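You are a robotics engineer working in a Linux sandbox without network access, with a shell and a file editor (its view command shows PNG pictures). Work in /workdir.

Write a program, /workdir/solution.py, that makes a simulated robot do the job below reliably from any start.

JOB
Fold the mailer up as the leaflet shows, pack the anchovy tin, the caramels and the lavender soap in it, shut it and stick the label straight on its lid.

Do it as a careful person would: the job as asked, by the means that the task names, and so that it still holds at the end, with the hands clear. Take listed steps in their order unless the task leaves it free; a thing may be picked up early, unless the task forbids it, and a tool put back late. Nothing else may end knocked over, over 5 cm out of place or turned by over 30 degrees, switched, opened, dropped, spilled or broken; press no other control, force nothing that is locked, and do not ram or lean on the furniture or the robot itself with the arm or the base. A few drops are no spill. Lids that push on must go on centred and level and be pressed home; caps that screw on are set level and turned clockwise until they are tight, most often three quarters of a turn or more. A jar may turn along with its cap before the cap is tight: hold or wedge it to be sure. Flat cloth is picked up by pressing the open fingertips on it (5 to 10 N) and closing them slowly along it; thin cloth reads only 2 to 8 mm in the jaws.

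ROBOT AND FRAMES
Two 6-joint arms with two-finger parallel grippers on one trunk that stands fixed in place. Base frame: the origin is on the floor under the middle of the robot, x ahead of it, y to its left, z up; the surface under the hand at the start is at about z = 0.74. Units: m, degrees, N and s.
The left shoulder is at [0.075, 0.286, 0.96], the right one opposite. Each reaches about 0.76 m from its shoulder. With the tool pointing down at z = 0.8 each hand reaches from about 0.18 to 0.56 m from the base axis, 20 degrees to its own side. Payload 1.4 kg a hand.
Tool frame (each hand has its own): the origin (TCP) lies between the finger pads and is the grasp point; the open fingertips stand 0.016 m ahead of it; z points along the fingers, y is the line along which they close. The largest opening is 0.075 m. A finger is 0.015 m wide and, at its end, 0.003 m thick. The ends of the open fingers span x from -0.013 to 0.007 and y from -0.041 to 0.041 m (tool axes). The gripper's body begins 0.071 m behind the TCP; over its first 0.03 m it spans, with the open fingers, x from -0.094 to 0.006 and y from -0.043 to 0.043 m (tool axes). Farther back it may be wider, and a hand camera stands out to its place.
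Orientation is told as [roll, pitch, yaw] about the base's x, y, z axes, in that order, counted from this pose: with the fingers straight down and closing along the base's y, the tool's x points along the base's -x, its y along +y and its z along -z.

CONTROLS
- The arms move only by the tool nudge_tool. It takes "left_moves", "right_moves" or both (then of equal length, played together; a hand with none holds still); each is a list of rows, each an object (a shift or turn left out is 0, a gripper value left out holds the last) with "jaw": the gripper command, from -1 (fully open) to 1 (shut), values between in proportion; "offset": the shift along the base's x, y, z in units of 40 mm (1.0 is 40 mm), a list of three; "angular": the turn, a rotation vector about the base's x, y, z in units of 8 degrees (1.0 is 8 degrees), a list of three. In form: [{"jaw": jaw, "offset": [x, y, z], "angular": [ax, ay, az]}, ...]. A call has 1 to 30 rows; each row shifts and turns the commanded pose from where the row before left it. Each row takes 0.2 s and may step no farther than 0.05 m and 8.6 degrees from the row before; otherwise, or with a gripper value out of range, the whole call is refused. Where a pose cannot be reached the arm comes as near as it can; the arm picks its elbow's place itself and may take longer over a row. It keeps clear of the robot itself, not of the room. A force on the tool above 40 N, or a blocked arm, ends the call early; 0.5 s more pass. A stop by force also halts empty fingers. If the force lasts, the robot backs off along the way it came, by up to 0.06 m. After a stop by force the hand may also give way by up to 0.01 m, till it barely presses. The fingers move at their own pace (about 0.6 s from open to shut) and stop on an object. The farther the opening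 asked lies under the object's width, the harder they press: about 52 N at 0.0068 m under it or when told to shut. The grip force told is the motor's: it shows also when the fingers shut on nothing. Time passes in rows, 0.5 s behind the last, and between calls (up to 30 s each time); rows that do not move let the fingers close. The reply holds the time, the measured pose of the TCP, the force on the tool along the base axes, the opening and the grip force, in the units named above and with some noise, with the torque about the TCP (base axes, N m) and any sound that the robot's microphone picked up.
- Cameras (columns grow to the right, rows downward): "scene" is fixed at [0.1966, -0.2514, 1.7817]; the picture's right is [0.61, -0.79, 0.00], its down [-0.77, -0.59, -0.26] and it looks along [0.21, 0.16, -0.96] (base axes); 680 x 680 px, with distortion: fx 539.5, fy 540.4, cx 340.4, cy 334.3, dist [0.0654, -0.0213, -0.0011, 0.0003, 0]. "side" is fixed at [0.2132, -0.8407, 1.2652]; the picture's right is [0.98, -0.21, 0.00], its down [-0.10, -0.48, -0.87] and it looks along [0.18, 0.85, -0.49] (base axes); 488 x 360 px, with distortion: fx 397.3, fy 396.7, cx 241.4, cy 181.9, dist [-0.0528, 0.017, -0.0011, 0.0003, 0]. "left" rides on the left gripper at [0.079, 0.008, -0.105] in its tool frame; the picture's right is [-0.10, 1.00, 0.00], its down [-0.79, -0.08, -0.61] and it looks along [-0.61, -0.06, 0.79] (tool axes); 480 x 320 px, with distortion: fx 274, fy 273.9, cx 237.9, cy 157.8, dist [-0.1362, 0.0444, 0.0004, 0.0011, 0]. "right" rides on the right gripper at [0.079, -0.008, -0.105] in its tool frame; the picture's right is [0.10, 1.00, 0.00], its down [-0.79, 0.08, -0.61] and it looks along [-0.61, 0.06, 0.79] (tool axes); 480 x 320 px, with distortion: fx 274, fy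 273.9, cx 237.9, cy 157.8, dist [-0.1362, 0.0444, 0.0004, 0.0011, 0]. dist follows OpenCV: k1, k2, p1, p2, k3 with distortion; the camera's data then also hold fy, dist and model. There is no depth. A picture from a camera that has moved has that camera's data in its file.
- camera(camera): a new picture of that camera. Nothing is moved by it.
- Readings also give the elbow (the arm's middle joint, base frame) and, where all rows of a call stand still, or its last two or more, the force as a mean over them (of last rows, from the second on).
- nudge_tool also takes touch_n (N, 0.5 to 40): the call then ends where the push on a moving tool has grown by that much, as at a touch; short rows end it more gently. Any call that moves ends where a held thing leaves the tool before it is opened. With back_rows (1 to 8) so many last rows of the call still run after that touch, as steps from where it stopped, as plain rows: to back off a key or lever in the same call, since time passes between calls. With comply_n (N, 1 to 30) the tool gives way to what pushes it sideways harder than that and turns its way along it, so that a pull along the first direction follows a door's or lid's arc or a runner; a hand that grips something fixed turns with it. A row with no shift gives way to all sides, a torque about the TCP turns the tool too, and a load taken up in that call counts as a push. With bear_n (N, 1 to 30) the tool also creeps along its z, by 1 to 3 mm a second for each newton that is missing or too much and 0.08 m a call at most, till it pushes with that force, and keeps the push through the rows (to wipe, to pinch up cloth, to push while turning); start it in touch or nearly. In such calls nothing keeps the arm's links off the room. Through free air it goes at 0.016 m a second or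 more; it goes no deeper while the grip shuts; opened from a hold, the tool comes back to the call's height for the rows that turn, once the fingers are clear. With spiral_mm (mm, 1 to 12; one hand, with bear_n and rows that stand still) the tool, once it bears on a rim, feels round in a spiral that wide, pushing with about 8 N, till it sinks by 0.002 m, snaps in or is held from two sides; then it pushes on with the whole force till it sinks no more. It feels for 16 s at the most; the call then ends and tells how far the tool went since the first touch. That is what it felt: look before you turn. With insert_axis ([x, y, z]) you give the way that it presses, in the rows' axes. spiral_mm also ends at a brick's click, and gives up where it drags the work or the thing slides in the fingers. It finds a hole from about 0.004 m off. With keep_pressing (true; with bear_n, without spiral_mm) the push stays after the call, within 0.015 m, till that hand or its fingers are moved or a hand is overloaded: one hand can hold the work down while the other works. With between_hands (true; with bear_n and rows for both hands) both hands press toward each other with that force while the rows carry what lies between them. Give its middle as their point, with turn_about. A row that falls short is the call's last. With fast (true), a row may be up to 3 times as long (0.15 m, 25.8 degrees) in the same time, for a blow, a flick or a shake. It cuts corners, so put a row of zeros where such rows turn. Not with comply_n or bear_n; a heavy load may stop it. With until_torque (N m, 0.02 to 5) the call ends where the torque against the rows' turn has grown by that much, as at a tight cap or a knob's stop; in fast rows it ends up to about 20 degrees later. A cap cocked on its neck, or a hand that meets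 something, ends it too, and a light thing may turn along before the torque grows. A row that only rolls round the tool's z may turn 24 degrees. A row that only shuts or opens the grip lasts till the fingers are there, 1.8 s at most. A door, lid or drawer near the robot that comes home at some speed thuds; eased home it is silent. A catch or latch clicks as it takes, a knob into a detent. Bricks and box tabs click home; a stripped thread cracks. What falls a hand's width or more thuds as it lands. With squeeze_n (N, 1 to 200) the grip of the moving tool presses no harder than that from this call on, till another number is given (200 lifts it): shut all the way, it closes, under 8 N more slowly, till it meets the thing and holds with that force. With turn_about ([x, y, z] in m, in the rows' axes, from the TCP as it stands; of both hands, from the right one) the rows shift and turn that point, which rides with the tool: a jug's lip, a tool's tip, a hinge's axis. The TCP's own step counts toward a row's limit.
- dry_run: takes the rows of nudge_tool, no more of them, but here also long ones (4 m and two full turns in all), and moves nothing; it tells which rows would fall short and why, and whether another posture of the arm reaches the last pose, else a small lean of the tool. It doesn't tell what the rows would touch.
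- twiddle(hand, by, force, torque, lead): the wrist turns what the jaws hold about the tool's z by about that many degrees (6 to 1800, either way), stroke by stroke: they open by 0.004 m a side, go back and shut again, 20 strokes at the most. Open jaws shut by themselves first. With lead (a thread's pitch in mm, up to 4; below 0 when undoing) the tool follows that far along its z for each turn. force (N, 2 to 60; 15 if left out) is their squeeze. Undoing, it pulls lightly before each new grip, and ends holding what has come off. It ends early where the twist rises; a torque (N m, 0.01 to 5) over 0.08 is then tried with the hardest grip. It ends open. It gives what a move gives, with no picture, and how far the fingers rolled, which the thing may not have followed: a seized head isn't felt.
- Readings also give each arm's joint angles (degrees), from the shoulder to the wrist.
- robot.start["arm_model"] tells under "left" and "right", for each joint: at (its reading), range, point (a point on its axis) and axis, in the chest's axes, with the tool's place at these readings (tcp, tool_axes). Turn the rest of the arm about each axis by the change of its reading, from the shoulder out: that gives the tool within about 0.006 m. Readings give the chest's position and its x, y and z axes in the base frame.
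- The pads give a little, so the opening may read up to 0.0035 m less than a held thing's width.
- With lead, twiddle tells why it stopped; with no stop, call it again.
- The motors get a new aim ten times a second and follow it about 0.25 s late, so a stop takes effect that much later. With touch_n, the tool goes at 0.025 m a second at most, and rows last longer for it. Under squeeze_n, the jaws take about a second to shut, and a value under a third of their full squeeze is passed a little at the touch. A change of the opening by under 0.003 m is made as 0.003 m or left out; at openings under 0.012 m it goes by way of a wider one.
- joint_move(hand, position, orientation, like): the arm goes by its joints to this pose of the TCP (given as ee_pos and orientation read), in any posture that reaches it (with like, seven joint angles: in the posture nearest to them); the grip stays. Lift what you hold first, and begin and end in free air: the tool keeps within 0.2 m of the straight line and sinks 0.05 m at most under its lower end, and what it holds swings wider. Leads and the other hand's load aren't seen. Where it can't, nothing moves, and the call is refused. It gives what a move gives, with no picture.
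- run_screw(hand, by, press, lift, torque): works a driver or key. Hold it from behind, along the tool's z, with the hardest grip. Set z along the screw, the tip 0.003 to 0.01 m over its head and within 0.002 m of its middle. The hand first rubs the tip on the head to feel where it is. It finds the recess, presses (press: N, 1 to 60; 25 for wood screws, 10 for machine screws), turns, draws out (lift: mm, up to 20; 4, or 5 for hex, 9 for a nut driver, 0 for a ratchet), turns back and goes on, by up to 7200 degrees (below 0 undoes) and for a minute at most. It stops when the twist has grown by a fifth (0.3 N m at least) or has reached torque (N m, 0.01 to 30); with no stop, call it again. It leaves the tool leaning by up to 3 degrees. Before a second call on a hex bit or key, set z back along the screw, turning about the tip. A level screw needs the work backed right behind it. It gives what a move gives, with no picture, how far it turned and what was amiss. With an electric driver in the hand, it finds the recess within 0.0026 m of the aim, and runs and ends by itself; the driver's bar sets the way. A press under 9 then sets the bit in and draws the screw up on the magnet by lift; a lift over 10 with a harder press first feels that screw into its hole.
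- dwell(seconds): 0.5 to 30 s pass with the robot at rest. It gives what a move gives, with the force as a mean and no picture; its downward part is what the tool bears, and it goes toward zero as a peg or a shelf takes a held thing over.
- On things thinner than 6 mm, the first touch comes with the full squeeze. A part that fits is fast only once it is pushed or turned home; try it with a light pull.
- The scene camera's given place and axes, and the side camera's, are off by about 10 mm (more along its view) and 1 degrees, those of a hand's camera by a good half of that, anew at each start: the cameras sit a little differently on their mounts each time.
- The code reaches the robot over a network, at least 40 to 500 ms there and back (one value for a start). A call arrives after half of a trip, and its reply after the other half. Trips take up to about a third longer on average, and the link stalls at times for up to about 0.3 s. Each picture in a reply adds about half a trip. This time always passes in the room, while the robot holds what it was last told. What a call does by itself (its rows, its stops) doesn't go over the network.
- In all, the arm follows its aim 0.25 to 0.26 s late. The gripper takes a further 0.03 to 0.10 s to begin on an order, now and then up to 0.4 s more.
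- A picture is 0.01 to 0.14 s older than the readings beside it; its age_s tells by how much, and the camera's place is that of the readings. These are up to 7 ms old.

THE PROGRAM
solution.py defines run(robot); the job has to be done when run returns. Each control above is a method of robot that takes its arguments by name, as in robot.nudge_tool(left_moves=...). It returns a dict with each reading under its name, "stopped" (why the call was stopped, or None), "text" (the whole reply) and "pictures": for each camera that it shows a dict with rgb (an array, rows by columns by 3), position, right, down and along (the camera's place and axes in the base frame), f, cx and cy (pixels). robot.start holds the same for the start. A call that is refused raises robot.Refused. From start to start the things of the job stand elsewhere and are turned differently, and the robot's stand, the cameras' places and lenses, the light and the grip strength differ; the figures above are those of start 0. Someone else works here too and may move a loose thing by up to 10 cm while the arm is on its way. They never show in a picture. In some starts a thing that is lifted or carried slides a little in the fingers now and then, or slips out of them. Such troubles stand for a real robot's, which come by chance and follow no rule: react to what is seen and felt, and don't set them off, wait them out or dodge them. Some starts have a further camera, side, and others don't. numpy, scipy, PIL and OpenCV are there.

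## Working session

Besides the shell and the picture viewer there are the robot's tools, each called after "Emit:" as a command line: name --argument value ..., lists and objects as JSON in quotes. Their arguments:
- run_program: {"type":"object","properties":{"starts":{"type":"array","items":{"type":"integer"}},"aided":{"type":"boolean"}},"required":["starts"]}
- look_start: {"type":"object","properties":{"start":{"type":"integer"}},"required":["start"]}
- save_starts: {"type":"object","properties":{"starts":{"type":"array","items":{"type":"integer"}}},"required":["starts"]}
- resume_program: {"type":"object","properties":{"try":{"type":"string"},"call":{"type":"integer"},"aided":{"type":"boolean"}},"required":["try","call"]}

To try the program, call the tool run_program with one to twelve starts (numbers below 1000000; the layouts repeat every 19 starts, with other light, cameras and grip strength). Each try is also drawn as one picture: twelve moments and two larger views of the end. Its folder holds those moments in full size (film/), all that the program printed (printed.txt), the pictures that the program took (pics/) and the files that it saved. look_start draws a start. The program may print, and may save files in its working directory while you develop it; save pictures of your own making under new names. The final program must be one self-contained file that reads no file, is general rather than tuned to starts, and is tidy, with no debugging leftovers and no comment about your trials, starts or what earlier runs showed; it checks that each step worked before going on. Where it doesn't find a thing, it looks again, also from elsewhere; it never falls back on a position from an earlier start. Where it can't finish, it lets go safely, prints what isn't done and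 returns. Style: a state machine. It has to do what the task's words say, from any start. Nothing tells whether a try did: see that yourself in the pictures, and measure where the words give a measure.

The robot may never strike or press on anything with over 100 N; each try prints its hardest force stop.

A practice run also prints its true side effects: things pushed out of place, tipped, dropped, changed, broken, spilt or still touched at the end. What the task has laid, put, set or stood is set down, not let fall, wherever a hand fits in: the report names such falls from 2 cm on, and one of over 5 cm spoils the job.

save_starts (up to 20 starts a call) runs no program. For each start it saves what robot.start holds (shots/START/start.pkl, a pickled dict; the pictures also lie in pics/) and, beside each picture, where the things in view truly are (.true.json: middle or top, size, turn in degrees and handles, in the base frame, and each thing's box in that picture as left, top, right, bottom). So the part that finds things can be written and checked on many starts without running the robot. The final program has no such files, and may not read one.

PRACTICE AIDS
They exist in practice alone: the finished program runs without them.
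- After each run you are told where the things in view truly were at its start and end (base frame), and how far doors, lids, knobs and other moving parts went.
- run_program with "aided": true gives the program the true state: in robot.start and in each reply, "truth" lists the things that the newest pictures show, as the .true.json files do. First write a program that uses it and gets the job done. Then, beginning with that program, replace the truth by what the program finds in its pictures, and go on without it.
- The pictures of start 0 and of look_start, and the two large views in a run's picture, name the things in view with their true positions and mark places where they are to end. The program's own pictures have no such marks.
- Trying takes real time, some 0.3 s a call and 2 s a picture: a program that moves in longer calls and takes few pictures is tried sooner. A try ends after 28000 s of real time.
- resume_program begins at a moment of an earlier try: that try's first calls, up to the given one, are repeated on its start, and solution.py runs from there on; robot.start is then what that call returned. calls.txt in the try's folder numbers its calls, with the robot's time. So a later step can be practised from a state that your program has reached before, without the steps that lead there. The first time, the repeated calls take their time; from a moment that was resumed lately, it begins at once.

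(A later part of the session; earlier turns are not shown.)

```bash
cd /workdir; cat src/b_mailer.py; cat src/d_fold.py; cat solution.py
```

```text
# ---------------------------------------------------------------- the mailer
# Its own frame: origin under the middle of the floor panel, x toward the lid, y to the left, z up.

CARD = 0.0028
UP = np.array([0.0, 0.0, 1.0])


def mirrored(half):
    return half + [(x, -y) for x, y in half[::-1]]


def cut_blank():
    """Each panel as (parent, point on its crease, direction away from the crease, outline on the flat blank)."""
    notch = [(-120.8 + 11 * np.cos(a), 11 * np.sin(a)) for a in np.radians([22, 56, 90])]
    tuck = [(236.8, 81.5), (274, 81.5), (286, 77), (292.8, 62)]
    ear = [(61, 95), (61, 148), (103.5, 148), (117.8, 122.5), (119, 95)]
    wing = [(124, 87.5), (128, 100), (136.8, 112), (173.5, 140), (210.5, 140), (229.5, 87.5)]
    panels = {
        "floor": (None, (0, 0), (1, 0), mirrored([(-59, 98.3), (59, 98.3)])),
        "front": ("floor", (-59, 0), (-1, 0), mirrored(notch + [(-120.8, 95), (-59, 95)])),
        "back": ("floor", (59, 0), (1, 0), mirrored([(59, 95), (122.2, 95)])),
        "lid": ("back", (122.2, 0), (1, 0), mirrored([(122.2, 87.5), (236.8, 87.5)])),
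        "tuck": ("lid", (236.8, 0), (1, 0), mirrored(tuck)),
    }
    for hand, s in SIDE.items():
        sided = {
            "front ear": ("front", 95, [(-x, y) for x, y in ear]),
            "back ear": ("back", 95, ear),
            "wing": ("lid", 87.5, wing),
            "outer": ("floor", 98.3, [(-59.8, 98.3), (-59.8, 161.3), (59.8, 161.3), (59.8, 98.3)]),
            "top": (hand + " outer", 161.3, [(-56, 161.3), (-56, 168.2), (56, 168.2), (56, 161.3)]),
            "inner": (hand + " top", 168.2, [(-56, 168.2), (-53, 227), (53, 227), (56, 168.2)]),
        }
        for name, (parent, crease, outline) in sided.items():
            panels[f"{hand} {name}"] = (parent, (0, s * crease), (0, s), [(x, s * y) for x, y in outline])
    return {name: (parent, np.r_[np.array(point) / 1000, CARD / 2], np.r_[out, 0.0], np.array(outline) / 1000)
            for name, (parent, point, out, outline) in panels.items()}


PANELS = cut_blank()


def folded(angles):
    """For each panel, the pose that takes points of the flat blank to their folded place."""
    poses = {None: np.eye(4)}
    for name, (parent, point, out, _) in PANELS.items():
        R = turn(np.array([out[1], -out[0], 0]) * np.radians(angles.get(name, 0.0)))
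        poses[name] = poses[parent] @ frame(point - R @ point, R)
    return poses


# ---------------------------------------------------------------- folding

AHEAD, LEFT = np.array([1.0, 0.0, 0.0]), np.array([0.0, 1.0, 0.0])
SPINE = np.array([0.007, 0.0, 0.016])  # the end of the fingers' straight edge


PRY_OPENING = 0.075
OTHER = {"left": "right", "right": "left"}


def jaws_at(opening):
    return 1 - 2 * opening / 0.075


def pad(R, facing, opening=PRY_OPENING):
    """The inner corner of that fingertip whose pad faces the given way."""
    return SPINE - np.array([0, opening / 2, 0]) * np.sign(R[:, 1] @ facing)


def sided(hand, yaw, ahead, leftward):
    """Tool axes as given for work on the left side, mirrored for the right."""
    return aim(SIDE[hand] * yaw, ahead, SIDE[hand] * leftward)


def on_panel(panel, angles, x, y, off=0.0):
    """Where a point of a panel's outer face lies, or a point this far off it."""
    return place(folded(angles)[panel], [x, y, -off])


def behind_edge(T, edge, R, tip, depth):
    """The tool pose in which a finger lies against an edge of the panel T and reaches behind it."""
    along = R[:, 2] - max(0.0, R[:, 2] @ T[:3, 2]) * T[:3, 2]
    return tip_at(place(T, edge) + depth * unit(along), R, tip)


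class Folder:
    """The moves that fold the mailer; all places are in the mailer's frame."""

    def __init__(self, hands):
        self.hands = hands
        self.box = np.eye(4)
        self.angles = {}

    def at(self, point, R, tip=TIP):
        return self.box @ tip_at(point, R, tip)

    def way(self, vector):
        return self.box[:3, :3] @ np.asarray(vector, float)

    def rise(self, hand, height):
        goal = self.hands[hand].goal
        self.hands.go(hand, shifted(goal, UP * max(0.0, TABLE + height - place(goal, TIP)[2])))

    def travel(self, hand, pose, height, jaw=None):
        """To a pose, by way of a height over the table."""
        self.rise(hand, height)
        above = shifted(pose, UP * max(0.0, TABLE + height - place(pose, TIP)[2]))
        self.hands.go(hand, above, pose, jaw=jaw, rest=1, free=True)

    def park(self, hand, height=0.12):
        s = SIDE[hand]
        self.travel(hand, tip_at([0.33, s * 0.25, TABLE + height], aim(0, 5, 0)), height)

    def hold(self, hand, x, y, R, force=20.0, height=0.08):
        """Press the mailer down with the shut fingers."""
        self.travel(hand, self.at([x, y, 0.015], R), height, SHUT)
        self.bear(hand, x, y, R, force)

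    def bear(self, hand, x, y, R, force):
        self.hands.go(hand, self.at([x, y, CARD], R), step=0.005, push=-3 * UP)
        self.hands.press(hand, -force * UP)

    def let_go(self, hand, height=0.08):
        """Ease the push, and draw the fingers back along their length."""
        arm = self.hands[hand]
        self.hands.press(hand, -2 * UP)
        here = arm.pose
        back = -here[:3, 2] / max(0.5, -here[2, 2])
        self.hands.go(hand, shifted(here, 0.012 * UP), step=0.006)
        self.hands.go(hand, shifted(here, 0.012 * UP + (height - 0.012) * back))

    def reach_edge(self, hand, edge, inward, R, force):
        """Set an open finger on the table beside a flat panel and push its pad against the cut edge.

        Gives the height at which the fingertip reads there.
        """
        arm, go = self.hands[hand], self.hands.go
        arm.contact = tip = pad(R, inward)
        go(hand, self.at(edge - 0.011 * inward + 0.008 * UP, R, tip), step=0.008, rest=1, free=True)
        go(hand, self.at(edge - 0.009 * inward, R, tip), step=0.003, push=-2.5 * UP, rest=1)
        ground = np.clip(place(arm.pose, tip)[2] - TABLE, -0.003, 0.004)
        self.trace("down", hand, tip)
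        go(hand, self.at(edge - 0.008 * inward + ground * UP, R, tip), push=-1.0 * UP)
        go(hand, self.at(edge + ground * UP, R, tip), step=0.002, push=self.way(3 * inward - 1.0 * UP))
        self.hands.press(hand, self.way(force * inward - 1.5 * UP))
        self.trace("edge", hand, tip)
        return ground

    def swing(self, hand, crease, goal, station, force=0.0, most=10.0, step=6.0, gain=150.0, rows=3):
        """Turn a crease to an angle; station(angle) gives the pose, the way the panel moves and a further push.

        The push that the crease needs is found on the way, from how far the fingertip trails.
        """
        arm, start = self.hands[hand], self.angles.get(crease, 0.0)
        marks = np.linspace(start, goal, int(abs(goal - start) / step) + 2)
        for last, mark in zip(marks, marks[1:]):
            poses, normals, pushes = zip(*[station(a) for a in np.linspace(last, mark, rows + 1)[1:]])
            self.angles[crease] = mark
            self.hands.follow({hand: [self.box @ T for T in poses]},
                              pushes={hand: [self.way(p + force * n) for p, n in zip(pushes, normals)]})
            lag = (place(arm.goal, arm.contact) - place(arm.pose, arm.contact)) @ self.way(normals[-1])
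            self.trace(f"swing {mark:.0f} force {force:.1f}", hand, arm.contact)
            force = np.clip(force + gain * lag, 0.0, most)
        return force

    def set_crease(self, hand, crease, station, force, seconds=8.0):
        """Hold a fold till it has set, and ease it back to where it will rest."""
        fold = self.angles[crease]
        self.hands.call("dwell", seconds=seconds)
        self.trace("held", hand, self.hands[hand].contact)
        rest = 0.62 * (fold - 5)
        angles = np.linspace(fold, rest - 4, int((fold - rest) / 6) + 2)[1:]
        poses, normals, _ = zip(*[station(a) for a in angles])
        self.angles[crease] = rest
        self.hands.follow({hand: [self.box @ T for T in poses]}, pushes={hand: [
            self.way(n) * force * max(0.0, (a - rest) / (fold - rest) - 0.3) for a, n in zip(angles, normals)]})
        self.trace("eased", hand, self.hands[hand].contact)

    def leave(self, hand, away, distance=0.04):
        """Move off a panel, and back along the fingers."""
        arm = self.hands[hand]
        off = shifted(arm.goal, self.way(away))
        self.hands.go(hand, off, shifted(off, -distance * off[:3, 2]), step=0.015)
        arm.contact = TIP

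    # ------------------------------------------------------------ front and back

    def crease_walls(self, back=62.0, front=70.0):
        """Crease the back wall by lifting all that lies before it, and the front wall on the way down."""
        edge, ground = np.array([-0.1208, -0.036, 0.0]), 0.0

        def prying(a):
            T, R = inverse(folded({"back": a})["back"]), aim(97, 5, 15)
            return tip_at(place(T, edge) + ground * UP, R, pad(R, AHEAD)), T[:3, 2], 8 * T[:3, 0]

        def resting(a):
            T, R = inverse(folded({"back": a})["back"]), aim(92, 24, 24)
            return behind_edge(T, edge, R, pad(R, AHEAD), 0.018), T[:3, 2], T[:3, 0] * np.interp(a, [20, 50], [2.5, 0])

        self.travel("right", self.box @ shifted(prying(0)[0], [-0.012, 0, 0.03]), 0.06, OPEN)
        self.hold("left", 0.092, 0.02, aim(-72, -5, -40), 20)
        self.look()
        self.lifted = True
        ground = self.reach_edge("right", edge, AHEAD, prying(0)[0][:3, :3], 8)
        self.hands.press("right", self.way(8 * AHEAD + 0.5 * UP), 3)
        self.swing("right", "back", 4, prying, 0.5, gain=0, step=4, rows=4)
        self.swing("right", "back", 34, prying, 1.5, most=3, step=6, gain=50, rows=4)
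        self.hands.call("dwell", seconds=3)
        self.swing("right", "back", 10, prying, 0.0, gain=0, step=12, rows=5)
        self.leave("right", [-0.012, 0, 0], 0.0)
        self.look()
        self.hands.go("right", self.box @ shifted(resting(8)[0], [-0.02, 0, 0]), step=0.01, rest=1, free=True)
        self.hands["right"].contact = pad(resting(8)[0][:3, :3], AHEAD)
        self.hands.go("right", self.box @ resting(8)[0], step=0.004, push=self.way(resting(8)[2]))
        self.angles["back"] = 8.0
        self.hands.press("left", -14 * UP)
        force = self.swing("right", "back", back, resting, 1.0, most=3, step=8, gain=50, rows=4)
        self.set_crease("right", "back", resting, force, 6)

        rest = self.angles["back"]
        self.let_go("left", 0.06)

        def on_floor(a):
            R = aim(np.interp(a, [10, 35], [-20, -65]), 0, -32)
            return self.at(place(inverse(folded({"back": a})["back"]), [0.015, 0.02, CARD + 0.001]), R)

        self.hands.go("left", shifted(on_floor(rest), 0.02 * UP), on_floor(rest), step=0.015, rest=1)
        self.trace("over", "left")
        down = np.linspace(rest, 7, 12)
        self.hands.follow({"left": [on_floor(a) for a in down], "right": [self.box @ resting(a - 1)[0] for a in down]})
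        self.trace("tipped", "right", self.hands["right"].contact)
        self.lifted, self.angles["front"] = False, 20.0
        station = self.front_station(edge[1])
        pose, normal, push = station(20)
        self.hands.follow({"left": line(on_floor(7), on_floor(0), 0.0012), "right": [self.box @ pose] * 5},
                          pushes={"left": -22 * UP, "right": self.way(push + 2 * normal)})
        self.trace("pressed", "right", self.hands["right"].contact)
        self.swing("right", "front", 40, station, 2.5, most=8, step=5, gain=150)
        self.hands.press("left", -15 * UP)
        force = self.swing("right", "front", front, station, 2.5, most=5, step=8, gain=100)
        self.set_crease("right", "front", station, force, 5)
        self.leave("right", [-0.008, 0, 0], 0.03)
        self.let_go("left")

    def front_station(self, y, along=3.0):
        def station(a):
            T = folded({"front": a})["front"]
            R = aim(92, np.interp(a, [60, 110, 150], [24, 5, 0]), 24)
            return (behind_edge(T, [-0.1208, y, 0], R, pad(R, AHEAD), 0.015), T[:3, 2],
                    T[:3, 0] * np.interp(a, [25, 55], [along, 0]))
        return station

    def overfold_front(self, fold):
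        station = self.front_station(-0.045, 1.5)
        rest = self.angles["front"]
        self.hold("left", 0.015, 0.075, aim(-50, 0, -35), 18, 0.10)
        start = self.box @ shifted(station(rest)[0], [-0.012, 0, 0])
        self.travel("right", start, 0.09, jaws_at(PRY_OPENING))
        self.hands["right"].contact = pad(station(rest)[0][:3, :3], AHEAD)
        force = self.swing("right", "front", fold, station, 1.0, most=5, step=10, gain=100)
        self.set_crease("right", "front", station, force)
        self.leave("right", [-0.012, 0, 0])
        self.let_go("left")

    def overfold_back(self, fold):
        """Push the back wall over by the left wing of the lid."""
        def station(a):
            T = folded({"back": a})["back"]
            R = aim(40, np.interp(a, [35, 70], [10, 0]), np.interp(a, [60, 110], [-58, -45]))
            return behind_edge(T, [0.18, 0.14, 0], R, SPINE, 0.025), T[:3, 2], np.zeros(3)

        rest = self.angles["back"]
        self.hands.go("left", tip_at([0.33, 0.25, TABLE + 0.1], aim(0, 10, -20)))
        if fold < 110:
            self.hold("right", -0.02, -0.04, aim(90, 10, 25), 15, 0.10)
        else:
            self.hold("right", -0.01, -0.15, aim(-30, 10, 30), 20, 0.10)
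        start = station(rest - 7)[0]
        self.travel("left", self.box @ shifted(start, -0.05 * start[:3, 2]), 0.12, SHUT)
        self.hands.go("left", self.box @ start, step=0.015, rest=1, free=True)
        self.trace("behind", "left", SPINE)
        self.hands["left"].contact = SPINE
        force = self.swing("left", "back", fold, station, 0.5, most=3, step=8, gain=60)
        self.set_crease("left", "back", station, force)
        pose, normal, _ = station(self.angles["back"] - 6)
        self.hands.go("left", self.box @ tip_at(place(pose, TIP) + 0.05 * LEFT, aim(40, 10, -50)))
        self.hands["left"].contact = TIP
        self.let_go("right")

    # ------------------------------------------------------------ ears

    def fold_ear(self, hand, end, fold):
        """Push an ear round low down, where the push hardly moves its wall."""
        s, ear, helper = SIDE[hand], f"{hand} {end} ear", OTHER[hand]
        x, spot, lean, swings = {
            "front": (-0.075, (0.018, -0.035), (120, 2, 26), [(58, 20, -13), (60, 16, -18), (50, 16, -17)]),
            "back": (0.075, (-0.036, -0.036), (80, -5, 34), [(40, -12, -30), (52, 12, -31), (62, 20, -29)]),
        }[end]

        def station(a):
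            T = folded({**self.angles, ear: a})[ear]
            R = sided(hand, *[np.interp(a, [0, 70, 145], k) for k in zip(*swings)])
            return tip_at(place(T, [x, s * 0.138, -0.005]), R), T[:3, 2], np.zeros(3)

        self.park(hand)
        self.hold(helper, spot[0], s * spot[1], sided(hand, *lean), 22, 0.10)
        start = self.box @ station(self.angles.get(ear, 0.0) - 18)[0]
        self.travel(hand, shifted(start, self.way([0, 0.04 * s, 0.02])), 0.05, SHUT)
        self.hands.go(hand, start, step=0.012, rest=1, free=True)
        force = self.swing(hand, ear, fold, station, 0.7, most=3, step=10, gain=80)
        self.set_crease(hand, ear, station, min(force, 1.2))
        self.leave(hand, -0.012 * station(self.angles[ear])[1], 0.08)
        self.let_go(helper, 0.10)

    # ------------------------------------------------------------ sides

    def bend_side(self, hand, outer, roll):
        """Take a side strip to be bent so; gives the pose of its inner wall."""
        self.angles.update({hand + " outer": outer, hand + " top": roll / 2, hand + " inner": roll / 2})
        return folded(self.angles)[hand + " inner"]

    def hold_floor(self, hand, force=22.0):
        self.hold(hand, 0.0, SIDE[hand] * 0.035, sided(hand, -100, 9, -25), force, 0.10)

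    def pry_side(self, hand):
        s, ground = SIDE[hand], 0.0
        edge, inward, R = np.array([-0.005, s * 0.227, 0.0]), -s * LEFT, sided(hand, 7, 15, -5)

        def prying(a):
            end = place(self.bend_side(hand, 1, a), edge)
            chord = unit(np.array([edge[0], s * 0.0983, 0]) - end)
            return (tip_at(end + ground * UP, R, pad(R, inward)), s * np.cross(chord, AHEAD),
                    chord * np.interp(a, [30, 50], [9, 7]))

        self.travel(hand, self.box @ shifted(prying(0)[0], -0.012 * inward + 0.03 * UP), 0.06, OPEN)
        ground = self.reach_edge(hand, edge, inward, R, 9)
        self.hands.press(hand, self.way(9 * inward + 0.5 * UP), 3)
        self.angles["pry"] = 0.0
        self.swing(hand, "pry", 6, prying, 0.5, gain=0, step=7, rows=4)
        self.swing(hand, "pry", 44, prying, 1.5, most=3, step=8, gain=50, rows=4)
        self.hands.call("dwell", seconds=3)
        self.swing(hand, "pry", 20, prying, 0.0, gain=0, step=15, rows=5)
        self.leave(hand, -0.015 * inward, 0.0)

    def crease_side(self, hand, roll=108.0):
        """Get a finger under the raised end of a strip, pinch it, and bend all its creases."""
        s, arm = SIDE[hand], self.hands[hand]
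        edge, inward, opening = np.array([-0.005, s * 0.227, 0.0]), -s * LEFT, 0.05
        outer, start = self.angles[hand + " outer"], self.angles[hand + " top"] + self.angles[hand + " inner"]

        def under(k):
            T = self.bend_side(hand, outer + k * (18 - outer), start + k * (24 - start))
            R = sided(hand, 0, 15, np.interp(k, [0, 1], [-32, -42]))
            return behind_edge(T, edge, R, pad(R, inward, opening), 0.03), T[:3, 2], -s * T[:3, 1] * 1.5

        def pinched(outer, roll):
            T = self.bend_side(hand, outer, roll)
            R = T[:3, :3] @ rx(-s * 90) @ aim(0, 17, 0)
            return self.box @ tip_at(place(T, [-0.002, s * 0.197, CARD / 2]), R)

        first = under(0)[0]
        self.hands.go(hand, self.box @ shifted(first, -0.025 * inward + 0.004 * UP), step=0.01, jaw=jaws_at(opening), rest=1, free=True)
        arm.contact = pad(first[:3, :3], inward, opening)
        self.hands.go(hand, self.box @ first, step=0.005, push=self.way(1.5 * inward))
        self.trace("under", hand, arm.contact)
        for k in (0.33, 0.66, 1.0):
            pose, normal, push = under(k)
            self.hands.go(hand, self.box @ pose, step=0.006, push=self.way(push + 1.2 * normal))
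            self.trace("lifted", hand, arm.contact)
        arm.contact = TIP
        self.hands.go(hand, pinched(25, 27), step=0.004, jaw=SHUT, squeeze_n=20, rest=4)
        self.trace("pinched", hand)
        for stops in (np.linspace((25, 27), (15, 60), 8), np.linspace((15, 60), (5, roll), 12)):
            self.hands.follow({hand: [pinched(*a) for a in stops[1:]]})
            self.trace("bent", hand)
        self.hands.call("dwell", seconds=6)
        self.trace("held", hand)
        self.hands.follow({hand: [pinched(*a) for a in np.linspace((5, roll), (43, 64), 14)[1:]]})
        self.hands.call("dwell", seconds=4)
        self.trace("raised", hand)
        self.hands.follow({hand: [pinched(*a) for a in np.linspace((43, 64), (22, 64), 8)[1:]]})
        self.hands.grip(hand, jaws_at(0.03), squeeze_n=200)
        self.leave(hand, np.zeros(3), 0.05)

    lifted = False

    def look(self):
        pass

    def trace(self, text, hand=None, tip=TIP):
        pass
import sys; sys.path.insert(0,'/workdir/dev')
from aid import *
def run(robot):
    f,hs,spy=resume(robot,34,330)
    try:
        h='right'
        f.pry_side(h);f.look();keep(f)
        if f.angles[h+' outer']*2+f.angles[h+' top']+f.angles[h+' inner']<12: return
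        f.crease_side(h);f.look();keep(f)
    except Trouble as e: print('TROUBLE',e)
    finally: spy.save()
```

```bash
cd /workdir; cat dev/aid.py dev/devrun.py dev/dry.py dev/check.py dev/t6.py dev/opt.py dev/o_ear.py dev/crop.py; cat runs/035*/printed.txt; ls runs/035*/pics runs/035*/film
```

```text
from devrun import *
from sol import *
NAMES={'mailer front wall':'front','mailer back wall':'back','mailer lid':'lid','mailer tuck flap':'tuck'}
for h in HANDS:
    NAMES.update({f'mailer {h} front ear':f'{h} front ear',f'mailer {h} back ear':f'{h} back ear',f'mailer {h} lid wing':f'{h} wing',f'mailer {h} outer wall':f'{h} outer',f'mailer {h} wall top':f'{h} top',f'mailer {h} inner wall':f'{h} inner'})
QUIET=[False]
def _trace(self,text,hand=None,tip=TIP):
    spy=self.hands.robot;s=''
    if hand:
        a=self.hands[hand];I=inverse(self.box)
        s=f"{hand[0]} {place(I@a.pose,tip)*1e3} miss {(place(I@a.goal,tip)-place(I@a.pose,tip))*1e3} felt {I[:3,:3]@a.felt()}"
    print(f"[{spy.n}] {text} {s} | {spy.angles()} | {spy.box()}")
    if hand and text.startswith('swing') and np.linalg.norm(place(a.goal,tip)-place(a.pose,tip))>0.018: raise Trouble('slipped')
Folder.trace=_trace
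def see(f,cams=('scene','side')):
    spy=f.hands.robot
    for c in cams: f.hands.picture(c)
    m=spy.truth['mailer'];f.box=on_table(*m['centre'][:2],m['yaw']+90)
    f.angles={NAMES[n]:t['now'] for n,t in spy.truth.items() if n in NAMES};f.trace('see')
def resume(robot,run,n):
    o=restore(run,n);spy=Spy(robot,n)
    f,tr=o if isinstance(o,tuple) else (Folder(o),{})
    f.hands.robot=spy;spy.truth={**tr,**spy.truth}
    return f,f.hands,spy
def keep(f): snap((f,f.hands.robot.truth),f.hands)
def _look(self):
    keep_=dict(self.angles);see(self);self.angles={**keep_,**self.angles}
Folder.look=_look
"""Development harness: loads src/*.py into one namespace, logs calls, snapshots for resuming."""
import glob, pickle, sys, types, os, numpy as np
def load_src():
    if 'sol' in sys.modules: return sys.modules['sol']
    m=types.ModuleType('sol');sys.modules['sol']=m
    for f in sorted(glob.glob('/workdir/src/*.py')):
        exec(compile(open(f).read(),f,'exec'),m.__dict__)
    return m
S=load_src()
np.set_printoptions(precision=1,suppress=True,linewidth=200)
class Spy:
    """Wraps the robot: counts calls, keeps truth, logs."""
    def __init__(s,robot,n=0):
        s._r=robot;s.start=robot.start;s.Refused=robot.Refused;s.n=n;s.log=[];s.truth={t['name']:t for t in robot.start.get('truth',[])};s.fresh=set(s.truth);s.hook=None
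    def __getattr__(s,name):
        def f(**kw):
            r=getattr(s._r,name)(**kw);s.n+=1
            for t in r.get('truth',[]): s.truth[t['name']]=t
            s.fresh={t['name'] for t in r.get('truth',[])}
            s.log.append(dict(n=s.n,name=name,kw=kw,r=r,extra=s.hook() if s.hook else None))
            if r.get('stopped'): print(f'   [{s.n}] STOPPED',r['stopped'])
            for l in r['text'].split('\n'):
                if l.split(':')[0] in ('sound','heard','sounds','note') or 'short' in l: print(f'   [{s.n}] >>',l[:200])
            return r
        return f
    def angles(s):
        ab=lambda n:''.join(w[0] for w in n.split()[1:]).upper()
        return ' '.join(f"{ab(n)}={t['now']:.0f}{'' if n in s.fresh else '?'}" for n,t in sorted(s.truth.items()) if 'now' in t and abs(t['now'])>2.5)
    def box(s):
        m=s.truth.get('mailer');return m and '%.0f %.0f %.0f y%.0f t%.0f'%(*np.array(m['centre'])*1e3,m['yaw']+90,m['tilt'])
    def save(s): pickle.dump(s.log,open('log.pkl','wb'))
def snap(obj,hands):
    spy=hands.robot;hands.robot=None
    pickle.dump(obj,open(f'ctx_{spy.n}.pkl','wb'));hands.robot=spy
    print(f'--- snapshot at call {spy.n}')
def restore(run,n):
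    return pickle.load(open(glob.glob(f'/workdir/runs/{run:03d}_*')[0]+f'/ctx_{n}.pkl','rb'))
def show(hs,h,msg='',B=None):
    a=hs[h];B=np.eye(4) if B is None else B
    tip=S.place(S.inverse(B),a.tip)*1e3;m=a.miss()
    print(f"[{hs.robot.n}] {msg} {h[0]} tip {tip} miss {B[:3,:3].T@m[:3]*1e3} felt {B[:3,:3].T@a.felt()} | {hs.robot.angles()} | {hs.robot.box()}")
"""Runs Folder moves offline and reports the least clearances, line by line of the source."""
from check import *
import inspect,copy
class Dry(Hands):
    def __init__(s,f=None):
        s.arms={h:copy.deepcopy(ARM[h]) for h in HANDS};s.log={};s.f=f;s.reply={};s.heard='';s.jaw={h:0.075 for h in HANDS};s.things=[]
        for h in HANDS:
            a=s.arms[h];a.q=a.solve(tip_at([0.33,SIDE[h]*0.25,TABLE+0.12],aim(0,5,0)),SEED[h]);a.read_pose=a.chain(a.q)[0];a.restart()
    def call(s,*a,**k): return {'stopped':None,'text':''}
    def send(s,*a,**k): pass
    def picture(s,c): pass
    def grip(s,hand,jaw,**k): s.jaw[hand]=s[hand].opening=(1-jaw)/2*0.075
    def follow(s,paths,jaws=None,rest=0,pushes=None,**k):
        st=[x for x in inspect.stack(0)[1:] if x.function not in ('go','press','<module>')]
        where='/'.join(f'{x.function}:{x.lineno}' if i==0 else x.function for i,x in enumerate(st[::-1]) if '/src/' in x.filename or True)
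        st=[x for x in st[::-1] if '/src/' in x.filename];where='/'.join(f'{x.function}:{x.lineno}' for x in st[:1])+''.join('/'+x.function for x in st[1:2])
        for h,j in (jaws or {}).items():
            if j is not None: s.grip(h,j)
        n=max(len(p) for p in paths.values());P={}
        for h,p in paths.items():
            u=(pushes or {}).get(h);u=np.zeros(3) if u is None else np.asarray(u,float);P[h]=u if u.ndim==2 else np.linspace(s[h].push,u,len(p)+1)[1:]
        for k in range(n):
            for h,p in paths.items():
                if k<len(p):
                    a=s[h];q=a.solve(p[k],a.goal_q);a.goal=p[k];a.push=P[h][k]
                    if q is not None and a.room(q)>-15: a.goal_q=a.q=q
                    else: s.note(where,h[0]+' room',-90,'')
            s.check(where,paths)
    def note(s,where,k,v,w):
        d=s.log.setdefault(where,{})
        if k not in d or v<d[k][0]: d[k]=(v,w)
    def check(s,where,moving):
        f=s.f;S={};C={};B=f.box@(inverse(folded(f.angles)['back']) if f.lifted else np.eye(4));F=folded(f.angles)
        for h in HANDS:
            a=s[h];q=a.q;qc=q+a.levers(q).T@a.push/STIFFNESS;S[h]=spheres(h,q,s.jaw[h]);C[h]=spheres(h,qc,s.jaw[h])
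            if h in moving:
                s.note(where,h[0]+' room',min(a.room(q),a.room(qc)+5),'j%d'%np.minimum(q-a.limits[:,0],a.limits[:,1]-q).argmin())
                b=np.minimum(body(S[h]),body(C[h]));s.note(where,h[0]+' robot',b.min()*1e3,NAME[b.argmin()])
                t=np.where((NAME=='tip')|(NAME=='finger'),1,S[h][:,2]-TABLE-RAD);s.note(where,h[0]+' table',t.min()*1e3,NAME[t.argmin()])
            for n,d in panel_gaps(S[h],B,f.angles).items():
                T=B@F[n]
                if abs(T[2,2]-1)<1e-6 and abs(T[2,3]-TABLE)<1e-6: continue
                for kind,m in (('card',NAME!='tip'),('tip',NAME=='tip')):
                    e=np.where(m,d,1);s.note(where,f'{h[0]} {kind}',e.min()*1e3,f'{NAME[e.argmin()]}/{n}')
        d=np.min([np.linalg.norm(X['left'][:,None]-Y['right'][None],axis=-1) for X in (S,C) for Y in (S,C)],0)-RAD[:,None]-RAD;a,b=np.unravel_index(d.argmin(),d.shape)
        s.note(where,'hands',d.min()*1e3,f'{NAME[a]}/{NAME[b]}')
    def report(s,lim=dict(room=12,robot=25,table=24,card=8,hands=30,tip=-99)):
        seen=set()
        for w,d in s.log.items():
            t=[f'{k} {v:.0f} {n}' for k,(v,n) in d.items() if v<lim[k.split()[-1]]];t=[x for x in t if x not in seen];seen|=set(t)
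            if t: print(' ',w,'|',' | '.join(t))
        s.log={}
def dry(x,y,yaw,angles=None):
    hs=Dry();f=hs.f=Folder(hs);f.box=on_table(x,y,yaw);f.angles=dict(angles or {});print('box',x,y,yaw);return f,hs
"""Offline clearance checks."""
from devrun import *
from sol import *
_st=pickle.load(open('/workdir/shots/5/start.pkl','rb'))
ARM={h:Arm(h,_st) for h in HANDS}
SEED={'right':np.radians([30,35,85,45,90,20]),'left':np.radians([-30,35,85,45,90,-20])}
def frames(arm,q):
    T,p,a=arm.chain(q)
    d=p[3]-p[2];d=d-a[3]*(d@a[3]);d=turn(a[3]*np.arctan2(0.06,0.245))@unit(d)
    return np.array([frame(p[3],np.c_[d,a[3],np.cross(d,a[3])]),frame(p[3],np.c_[-a[4],a[3],np.cross(-a[4],a[3])]),frame(p[5],np.c_[-a[4],np.cross(a[5],-a[4]),a[5]]),T])
def _model():
    M=[('fore',0,x,0,.007,.05,0,0) for x in (-.2,-.165,-.125,-.085,-.045)]+[('elbow',0,-.25,0,-.044,.066,0,0),('j4',1,-.036,0,.027,.047,0,0),('j5',1,.07,0,-.067,.031,0,0),('rail',3,-.1,.034,-.099,.013,1,0),('l4',1,.045,0,-.03,.035,0,0)]
    M+=[('j4',1,0,.012,0,.033,1,0),('l4',1,.03,0,-.04,.03,0,0),('j5',1,.04,0,-.074,.033,0,0),('l5',2,0,0,-.03,.03,0,0),('wrist',3,-.044,0,-.14,.031,0,0),('wrist',3,-.044,0,-.11,.031,0,0)]
    M+=[('body',3,x,y,-.086,.015,1,0) for x in (-.08,-.056,-.032,-.009) for y in (.01,.029)]+[('rail',3,-.085,.035,-.105,.016,1,0),('rail',3,-.044,.04,-.1,.014,1,0)]
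    M+=[('cam',3,.088,0,-.115,.025,0,0),('stalk',3,.04,0,-.125,.012,0,0)]
    for z,t in ((-.06,.024),(-.045,.017),(-.03,.011),(-.018,.008),(-.008,.006),(0.002,.0045),(.010,.0035)):
        r=max(t/2,.003);back=np.interp(z,[-.058,-.03,.016],[-.094,-.047,-.005])+r*1.3
        for x in np.linspace(.007-r,min(back,.007-r),int((.007-back)/max(1.5*r,.008))+2): M.append(('finger' if z<-.01 else 'tip',3,x,t-r,z,r,1,1))
    M+=[(m[0],m[1],m[2],-m[3],m[4],m[5],m[6],-m[7]) for m in M if m[6]]
    return np.array([m[0] for m in M]),np.array([m[1:] for m in M])
NAME,MOD=_model();RAD=MOD[:,4];LINK=MOD[:,0].astype(int)
def spheres(h,q,opening):
    F=frames(ARM[h],q)[LINK];p=MOD[:,1:4].copy();p[:,1]+=MOD[:,6]*opening/2
    return np.einsum('nij,nj->ni',F[:,:3,:3],p)+F[:,:3,3]
def body(S):
    e=np.stack([S[:,0]-0.16,np.maximum(S[:,2]-0.865,0.79-S[:,2])],-1)
    d=np.linalg.norm(np.maximum(e,0),axis=-1)+np.minimum(e.max(-1),0)
    sh=np.linalg.norm(np.c_[S[:,0]-0.065,abs(S[:,1])-0.3,np.maximum(S[:,2]-0.96,0)],axis=1)-0.055
    return np.minimum(d,sh)-RAD
def poly_dist(P,poly):
    a=poly;b=np.roll(poly,-1,0);d=b-a;v=P[:,None,:2]-a
    t=np.clip((v*d).sum(-1)/(d*d).sum(-1),0,1);e=np.linalg.norm(v-t[...,None]*d,axis=-1).min(1)
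    c=((a[:,1]>P[:,1,None])!=(b[:,1]>P[:,1,None]))&(v[...,0]<d[:,0]*v[...,1]/np.where(d[:,1]==0,1e-9,d[:,1]))
    return np.hypot(np.where(c.sum(1)%2,0,e),P[:,2]-CARD/2)-CARD/2
def panel_gaps(S,B,angles):
    T=folded(angles);return {n:poly_dist(place(inverse(B@T[n]),S),PANELS[n][3])-RAD for n in PANELS}
def clear(B,angles,poses,openings=None,touch=None,seeds=None,push=None):
    """poses: hand -> pose in the box frame. Returns dict of margins (mm / deg) with names."""
    out={};S={};C={}
    for h,P in poses.items():
        q=ARM[h].solve(B@P,(seeds or SEED)[h]);room=ARM[h].room(q)
        out[h[0]+' room']=(room,'' if q is None else 'j%d'%np.minimum(q-ARM[h].limits[:,0],ARM[h].limits[:,1]-q).argmin())
        if q is None: continue
        if seeds: seeds[h]=q
        S[h]=spheres(h,q,(openings or {}).get(h,0));qc=q+ARM[h].levers(q).T@(B[:3,:3]@np.array((push or {}).get(h,[0,0,0.])))/STIFFNESS;C[h]=spheres(h,qc,(openings or {}).get(h,0));b=np.minimum(body(S[h]),body(C[h]));out[h[0]+' room']=(min(room,ARM[h].room(qc)+5),out[h[0]+' room'][1]);out[h[0]+' robot']=(b.min()*1e3,NAME[b.argmin()])
        t=np.where(MOD[:,3]*(LINK==3)+(LINK!=3)*-1>-0.035,1,S[h][:,2]-TABLE-RAD);out[h[0]+' table']=(t.min()*1e3,NAME[t.argmin()])
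        best=(999,'')
        for n,d in panel_gaps(S[h],B,angles).items():
            if n in (touch or {}).get(h,()): d=np.where((NAME=='tip')|(NAME=='finger'),1,d)
            elif abs(folded(angles)[n][2,2]-1)<1e-6 and abs(folded(angles)[n][2,3])<1e-6: continue
            best=min(best,(d.min()*1e3,f'{NAME[d.argmin()]}/{n}'))
        out[h[0]+' card']=best
    if len(S)==2:
        d=np.min([np.linalg.norm(X['left'][:,None]-Y['right'][None],axis=-1) for X in (S,C) for Y in (S,C)],0)-RAD[:,None]-RAD;a,b=np.unravel_index(d.argmin(),d.shape)
        out['hands']=(d.min()*1e3,f'{NAME[a]}/{NAME[b]}')
    return out
def report(title,frames_):
    """frames_: list of clear() results; prints the worst of each."""
    worst={}
    for k,f in enumerate(frames_):
        for n,(v,w) in f.items():
            if n not in worst or v<worst[n][0]: worst[n]=(v,w,k)
    print(title,'|',' | '.join(f'{n} {v:.0f} {w}@{k}' for n,(v,w,k) in worst.items() if v<(25 if 'room' in n or 'table' in n else 40)))
from dry import *
for pose in ((0.381,-0.012,-6),(0.378,0,4)):
    f,hs=dry(*pose,{'front':80,'back':78,**{f'{h} {e} ear':84 for h in HANDS for e in('front','back')}})
    for h in HANDS:
        f.hold_floor(OTHER[h]);f.pry_side(h);f.bend_side(h,4,24);f.crease_side(h);print(h);hs.report();f.let_go(OTHER[h],.12);f.park(h);f.park(OTHER[h])
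for s in (1,-1):
    print(np.cross(np.array([0,-s,0]),-s*AHEAD)*-1, (rx(-s*90)@aim(0,17,0))[:,2])
from check import *
W=dict(room=1.5,robot=1.0,table=2.0,card=1.5,hands=1.0)
def worst(frames_):
    return min((v*W[n.split()[-1]],f'{n} {v:.0f} {w}@{k}') for k,f in enumerate(frames_) for n,(v,w) in f.items())
def search(title,fn,x0,steps,lo,hi,cap=40,cost=lambda x:0,n=160,seed=0):
    """fn(x) -> list of clear() results."""
    rng=np.random.default_rng(seed);x=np.array(x0,float);steps=np.array(steps,float)
    sc=lambda x:min(cap,worst(fn(x))[0])-cost(x);b=sc(x)
    for i in range(n):
        y=np.clip(x+steps*rng.integers(-2,3,len(x))*(rng.random(len(x))<0.4),lo,hi)
        if (y==x).all(): continue
        s=sc(y)
        if s>b: x,b=y,s
    report(f'{title} {x.tolist()} score {b:.0f}',fn(x));return x
from opt import *
import sys
BOX=[on_table(0.381,-0.012,-6),on_table(0.372,0.005,5)]
def make(end,hold_at):
    sx=-1 if end=='front' else 1;ear=f'left {end} ear'
    def fn(x):
        out=[]
        for B,other in zip(BOX,(0,85)):
          seeds=dict(SEED)
          for a in (-15,20,55,90,120,145):
            ang={'front':80,'back':79,ear:a,'right front ear':other,'right back ear':other}
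            if end=='front': ang['left back ear']=85
            T=folded(ang)[ear];R=aim(*[np.interp(a,[0,70,145],x[k:9:3]) for k in range(3)])
            P=tip_at(place(T,[sx*0.075,0.138,-0.005]),R)
            H=tip_at([x[9]/1e3,x[10]/1e3,CARD],aim(*x[11:14]))
            c=clear(B,ang,{'left':P,'right':H},touch={'left':[ear]},seeds=seeds,push={'right':[0,0,-22]})
            S=spheres('left',seeds['left'],0);d=panel_gaps(S,B,ang)[ear];e=np.where(NAME=='finger',d,1)
            c['ear card']=(e.min()*1e3*(3 if a<60 else 1)+(6 if a<60 else 16),'')
            c['l table']=(c.get('l table',(99,''))[0]-20,'')
            out.append(c)
        return out
    return fn
end=sys.argv[1]
x0={'front':[60,20,-20,40,0,-30,20,-10,-20,0,-35,90,10,30],'back':[40,-15,-30,60,10,-35,70,20,-25,-20,-60,60,15,35]}[end]
search(end,make(end,0),x0,[8,4,4]*3+[6,8,10,4,4],[-150,-30,-60]*3+[-45,-85,-80,-20,-10],[80,45,20]*3+[45,0,150,40,50],cap=25,n=350,cost=lambda x:0.002*abs(x[10])+0.004*np.abs(np.diff(x[:9].reshape(3,3),axis=0)).sum())
import sys,glob,cv2,numpy as np
run,cam,x0,y0,x1,y1,k,cols=sys.argv[1],sys.argv[2],*map(int,sys.argv[3:9])
fs=sorted(glob.glob(glob.glob(f'/workdir/runs/{int(run):03d}_*')[0]+f'/pics/*_{cam}.png'));ims=[]
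for f in fs:
    im=cv2.resize(cv2.imread(f)[y0:y1,x0:x1],None,fx=k,fy=k,interpolation=cv2.INTER_CUBIC);cv2.putText(im,f[-len(cam)-8:-len(cam)-5],(3,16),0,.55,(0,0,255),2);ims.append(im)
while len(ims)%cols: ims.append(ims[0]*0)
cv2.imwrite('/workdir/pics/m.png',np.vstack([np.hstack(ims[i:i+cols]) for i in range(0,len(ims),cols)]))
[334] down r [  -6.9 -236.8    0.4] miss [ 1.9  0.8 -0.4] felt [ 0.3  0.1 -2.8] | BW=72 FW=75 LBE=81 LFE=84 RBE=83 RFE=85 | 381 -12 741 y-6 t0
[337] edge r [  -5.6 -223.6    0.7] miss [ 0.6 -3.4 -0.3] felt [ 0.2  8.3 -2. ] | BW=72 FW=75 LBE=81 LFE=84 RBE=83 RFE=85 | 381 -12 741 y-6 t0
[339] swing 6 force 0.5 r [  -5.1 -223.2    5.4] miss [ 0.1 -3.6  3.8] felt [-0.3  8.3  2.8] | BW=72 FW=75 LBE=81 LFE=84 RBE=83 RFE=85 | 381 -12 741 y-6 t0
[340] swing 14 force 1.5 r [  -4.9 -222.2   15.3] miss [-0.1 -3.2  2. ] felt [-0.2  8.5  2.2] | BW=72 FW=75 LBE=81 LFE=84 RBE=83 RFE=85 RIW=4 RWT=4 | 381 -12 741 y-6 t0
[341] swing 21 force 1.6 r [  -5.1 -219.5   23.5] miss [ 0.1 -3.5  1.7] felt [-0.3  8.4  1.7] | BW=72 FW=75 LBE=81 LFE=84 RBE=83 RFE=85 RIW=10 RWT=10 | 381 -11 741 y-6 t0
[342] swing 29 force 1.6 r [  -5.  -216.2   31.3] miss [ 0.  -3.4  1.5] felt [-0.4  8.3  1.7] | BW=72 FW=75 LBE=81 LFE=84 RBE=83 RFE=85 RIW=14 RWT=14 | 381 -11 741 y-6 t0
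[343] swing 36 force 1.7 r [  -5.  -211.6   39.5] miss [-0.  -3.8  0.3] felt [ 0.1  7.7 -0.3] | BW=72 FW=75 LBE=81 LFE=84 RBE=83 RFE=85 RIW=22 RWT=15 | 381 -11 741 y-6 t0
[344] swing 44 force 1.6 r [  -4.9 -204.7   47.5] miss [-0.1 -5.5 -1.3] felt [ 0.1  6.6 -1.5] | BW=72 FW=75 LBE=81 LFE=84 RBE=83 RFE=85 RIW=32 RWT=15 | 381 -11 741 y-6 t0
[346] swing 32 force 0.0 r [  -6.1 -210.6   38.6] miss [ 1.1 -7.4 -2.8] felt [ 1.   7.2 -5.6] | BW=72 FW=75 LBE=81 LFE=84 RBE=83 RFE=85 RIW=31 RWT=6 | 381 -11 741 y-6 t0
[347] swing 20 force 0.0 r [  -6.2 -217.    26.6] miss [ 1.2 -6.4 -2.6] felt [ 1.1  7.8 -5. ] | BW=72 FW=75 LBE=81 LFE=84 RBE=83 RFE=85 RIW=23 | 381 -11 741 y-6 t0
[350] see  | BW=72 FW=75 LBE=81 LFE=84 RBE=83 RFE=85 RIW=17 | 381 -11 741 y-6 t0
--- snapshot at call 350
[352] under r [   1.7 -236.     1.3] miss [ 0.7 27.3 -6.2] felt [  4.2  16.  -25.8] | BW=72 FW=75 LBE=81 LFE=84 RBE=83 RFE=85? RIW=17 | 381 -11 741 y-6 t0
[353] lifted r [   1.5 -211.4    8.2] miss [0.8 7.5 2.7] felt [0.4 3.6 1.5] | BW=72 FW=75 LBE=81 LFE=84 RBE=83 RFE=85 RIW=20 | 382 -11 741 y-6 t0
[354] lifted r [   1.  -201.3   23.4] miss [1.2 3.9 2.8] felt [0.1 2.3 1.8] | BW=72 FW=75 LBE=81 LFE=84 RBE=83 RFE=85 RIW=31 RWT=8 | 382 -11 741 y-6 t0
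[355] lifted r [   0.3 -189.5   39.6] miss [1.8 0.5 1.7] felt [0.1 1.5 1.1] | BW=72 FW=75 LBE=81 LFE=84 RBE=83 RFE=85 RIW=31 ROW=9 RWT=10 | 382 -11 741 y-6 t0
[356] pinched r [   1.2 -180.6   53.6] miss [-3.2  2.1  1.4] felt [-0.9  0.1  0.4] | BW=72 FW=75 LBE=81 LFE=84 RBE=83 RFE=85 RIW=30 ROW=14 RWT=10 | 382 -11 741 y-6 t0
[357] bent r [   1.5 -174.    49.3] miss [-3.5  2.5  1.1] felt [-0.7  0.6 -1.1] | BW=72 FW=75 LBE=81 LFE=84 RBE=83 RFE=85 RIW=53 ROW=8 RWT=14 | 382 -11 741 y-6 t0
[358] bent r [   1.8 -152.5   40.1] miss [-3.8 -0.9 -0.8] felt [-0.7 -0.1 -0.2] | BW=72 FW=75 LBE=81 LFE=84 RBE=83 RFE=85 RIW=99 RWT=12 | 382 -11 741 y-6 t0
[359] held r [   1.6 -152.7   40.6] miss [-3.6 -0.7 -1.2] felt [-0.5 -0.3 -1.5] | BW=72 FW=75 LBE=81 LFE=84 RBE=83 RFE=85 RIW=100 RWT=10 | 382 -11 741 y-6 t0
[361] raised r [   1.  -142.1   76. ] miss [-3.   4.3  2.6] felt [-1.1  0.6 -0.6] | BW=72 FW=75 LBE=81 LFE=84 RBE=83 RFE=85 RIW=71 ROW=33 RWT=5 | 382 -11 741 y-6 t0
[366] see  | BW=72 FW=75 LBE=81 LFE=84 RBE=83? RFE=85 RIW=58 ROW=15 | 382 -11 741 y-6 t0
--- snapshot at call 366
runs/035_start5/film:
00_579s.png
01_579s.png
02_609s.png
03_609s.png
04_620s.png
05_620s.png
06_652s.png
07_652s.png
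08_656s.png
09_656s.png
10_657s.png
11_657s.png

runs/035_start5/pics:
384_side.json
384_side.png
404_scene.json
404_scene.png
405_side.json
405_side.png
421_scene.json
421_scene.png
422_side.json
422_side.png
```

```bash
cd /workdir; cat shots/5/pics/000_scene.true.json | head -150; ls pics
```

```text
{"time_s": 0.0, "things": [{"name": "mailer", "centre": [0.387, -0.059, 0.741], "size": [0.196, 0.118, 0.003], "yaw": -102.0, "tilt": 0, "foot_top_z": [0.74, 0.743], "box": [311, 270, 440, 370]}, {"name": "anchovy tin", "centre": [0.393, 0.273, 0.749], "size": [0.092, 0.048, 0.018], "yaw": -74.0, "tilt": 0, "foot_top_z": [0.74, 0.758], "box": [502, 198, 551, 248]}, {"name": "mailer inside", "top": [0.391, -0.06, 0.743], "size": [0.152, 0.091], "yaw": -102.0}, {"name": "caramels", "centre": [0.613, 0.199, 0.749], "size": [0.085, 0.042, 0.018], "yaw": 107.0, "tilt": 0, "foot_top_z": [0.74, 0.758], "box": [548, 315, 599, 368]}, {"name": "lavender soap", "centre": [0.326, -0.37, 0.749], "size": [0.062, 0.04, 0.018], "yaw": 77.0, "tilt": 0, "foot_top_z": [0.74, 0.758], "box": [183, 369, 226, 405]}, {"name": "label", "centre": [0.448, -0.416, 0.815], "size": [0.091, 0.092, 0.0], "yaw": -95.0, "tilt": 0, "foot_top_z": [0.814, 0.816], "box": [169, 420, 250, 504]}, {"name": "mailer left front ear", "centre": [0.326, 0.078, 0.741], "handles": [[0.334, 0.098, 0.741]], "moves": "turns", "axis": [0.98, -0.21, 0.0], "pivot": [0.318, 0.053, 0.741], "now": -0.0, "shut_open": [90.0, 0.0], "box": [398, 237, 437, 269]}, {"name": "mailer front wall", "centre": [0.299, -0.04, 0.741], "moves": "turns", "axis": [0.21, 0.98, 0.0], "pivot": [0.329, -0.047, 0.741], "now": 0.0, "shut_open": [90.0, 0.0], "box": [303, 241, 411, 308]}, {"name": "mailer left outer wall", "centre": [0.415, 0.068, 0.741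], "moves": "turns", "axis": [0.98, -0.21, 0.0], "pivot": [0.408, 0.037, 0.741], "now": -0.0, "shut_open": [90.0, 0.0], "box": [413, 257, 474, 329]}, {"name": "mailer right front ear", "centre": [0.274, -0.159, 0.741], "handles": [[0.274, -0.18, 0.741]], "moves": "turns", "axis": [-0.98, 0.21, 0.0], "pivot": [0.278, -0.133, 0.741], "now": -0.0, "shut_open": [90.0, 0.0], "box": [280, 284, 312, 317]}, {"name": "mailer left wall top", "centre": [0.422, 0.102, 0.741], "moves": "turns", "axis": [0.98, -0.21, 0.0], "pivot": [0.421, 0.098, 0.741], "now": 0.0, "shut_open": [90.0, 0.0], "box": [446, 258, 475, 314]}, {"name": "mailer right outer wall", "centre": [0.359, -0.186, 0.741], "moves": "turns", "axis": [-0.98, 0.21, 0.0], "pivot": [0.366, -0.155, 0.741], "now": -0.0, "shut_open": [90.0, 0.0], "box": [278, 309, 336, 383]}, {"name": "mailer right wall top", "centre": [0.352, -0.22, 0.741], "moves": "turns", "axis": [-0.98, 0.21, 0.0], "pivot": [0.353, -0.217, 0.741], "now": 0.0, "shut_open": [90.0, 0.0], "box": [275, 323, 301, 383]}, {"name": "mailer left inner wall", "centre": [0.429, 0.135, 0.741], "handles": [[0.434, 0.158, 0.741]], "moves": "turns", "axis": [0.98, -0.21, 0.0], "pivot": [0.423, 0.105, 0.741], "now": 0.0, "shut_open": [90.0, 0.0], "box": [449, 248, 506, 313]}, {"name": "mailer right inner wall", "centre": [0.345, -0.254, 0.741], "handles": [[0.34, -0.277, 0.741]], "moves": "turns", "axis": [-0.98, 0.21, 0.0], "pivot": [0.351, -0.223, 0.741], "now": 0.0, "shut_open": [90.0, 0.0], "box": [243, 324, 298, 394]}, {"name": "mailer right back ear", "centre": [0.448, -0.197, 0.741], "handles": [[0.44, -0.216, 0.741]], "moves": "turns", "axis": [-0.98, 0.21, 0.0], "pivot": [0.456, -0.171, 0.741], "now": 0.0, "shut_open": [90.0, 0.0], "box": [310, 371, 351, 407]}]}all.png
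b.png
leaf.png
m.png
m0.png
m12.png
m16.png
m4.png
m8.png
```

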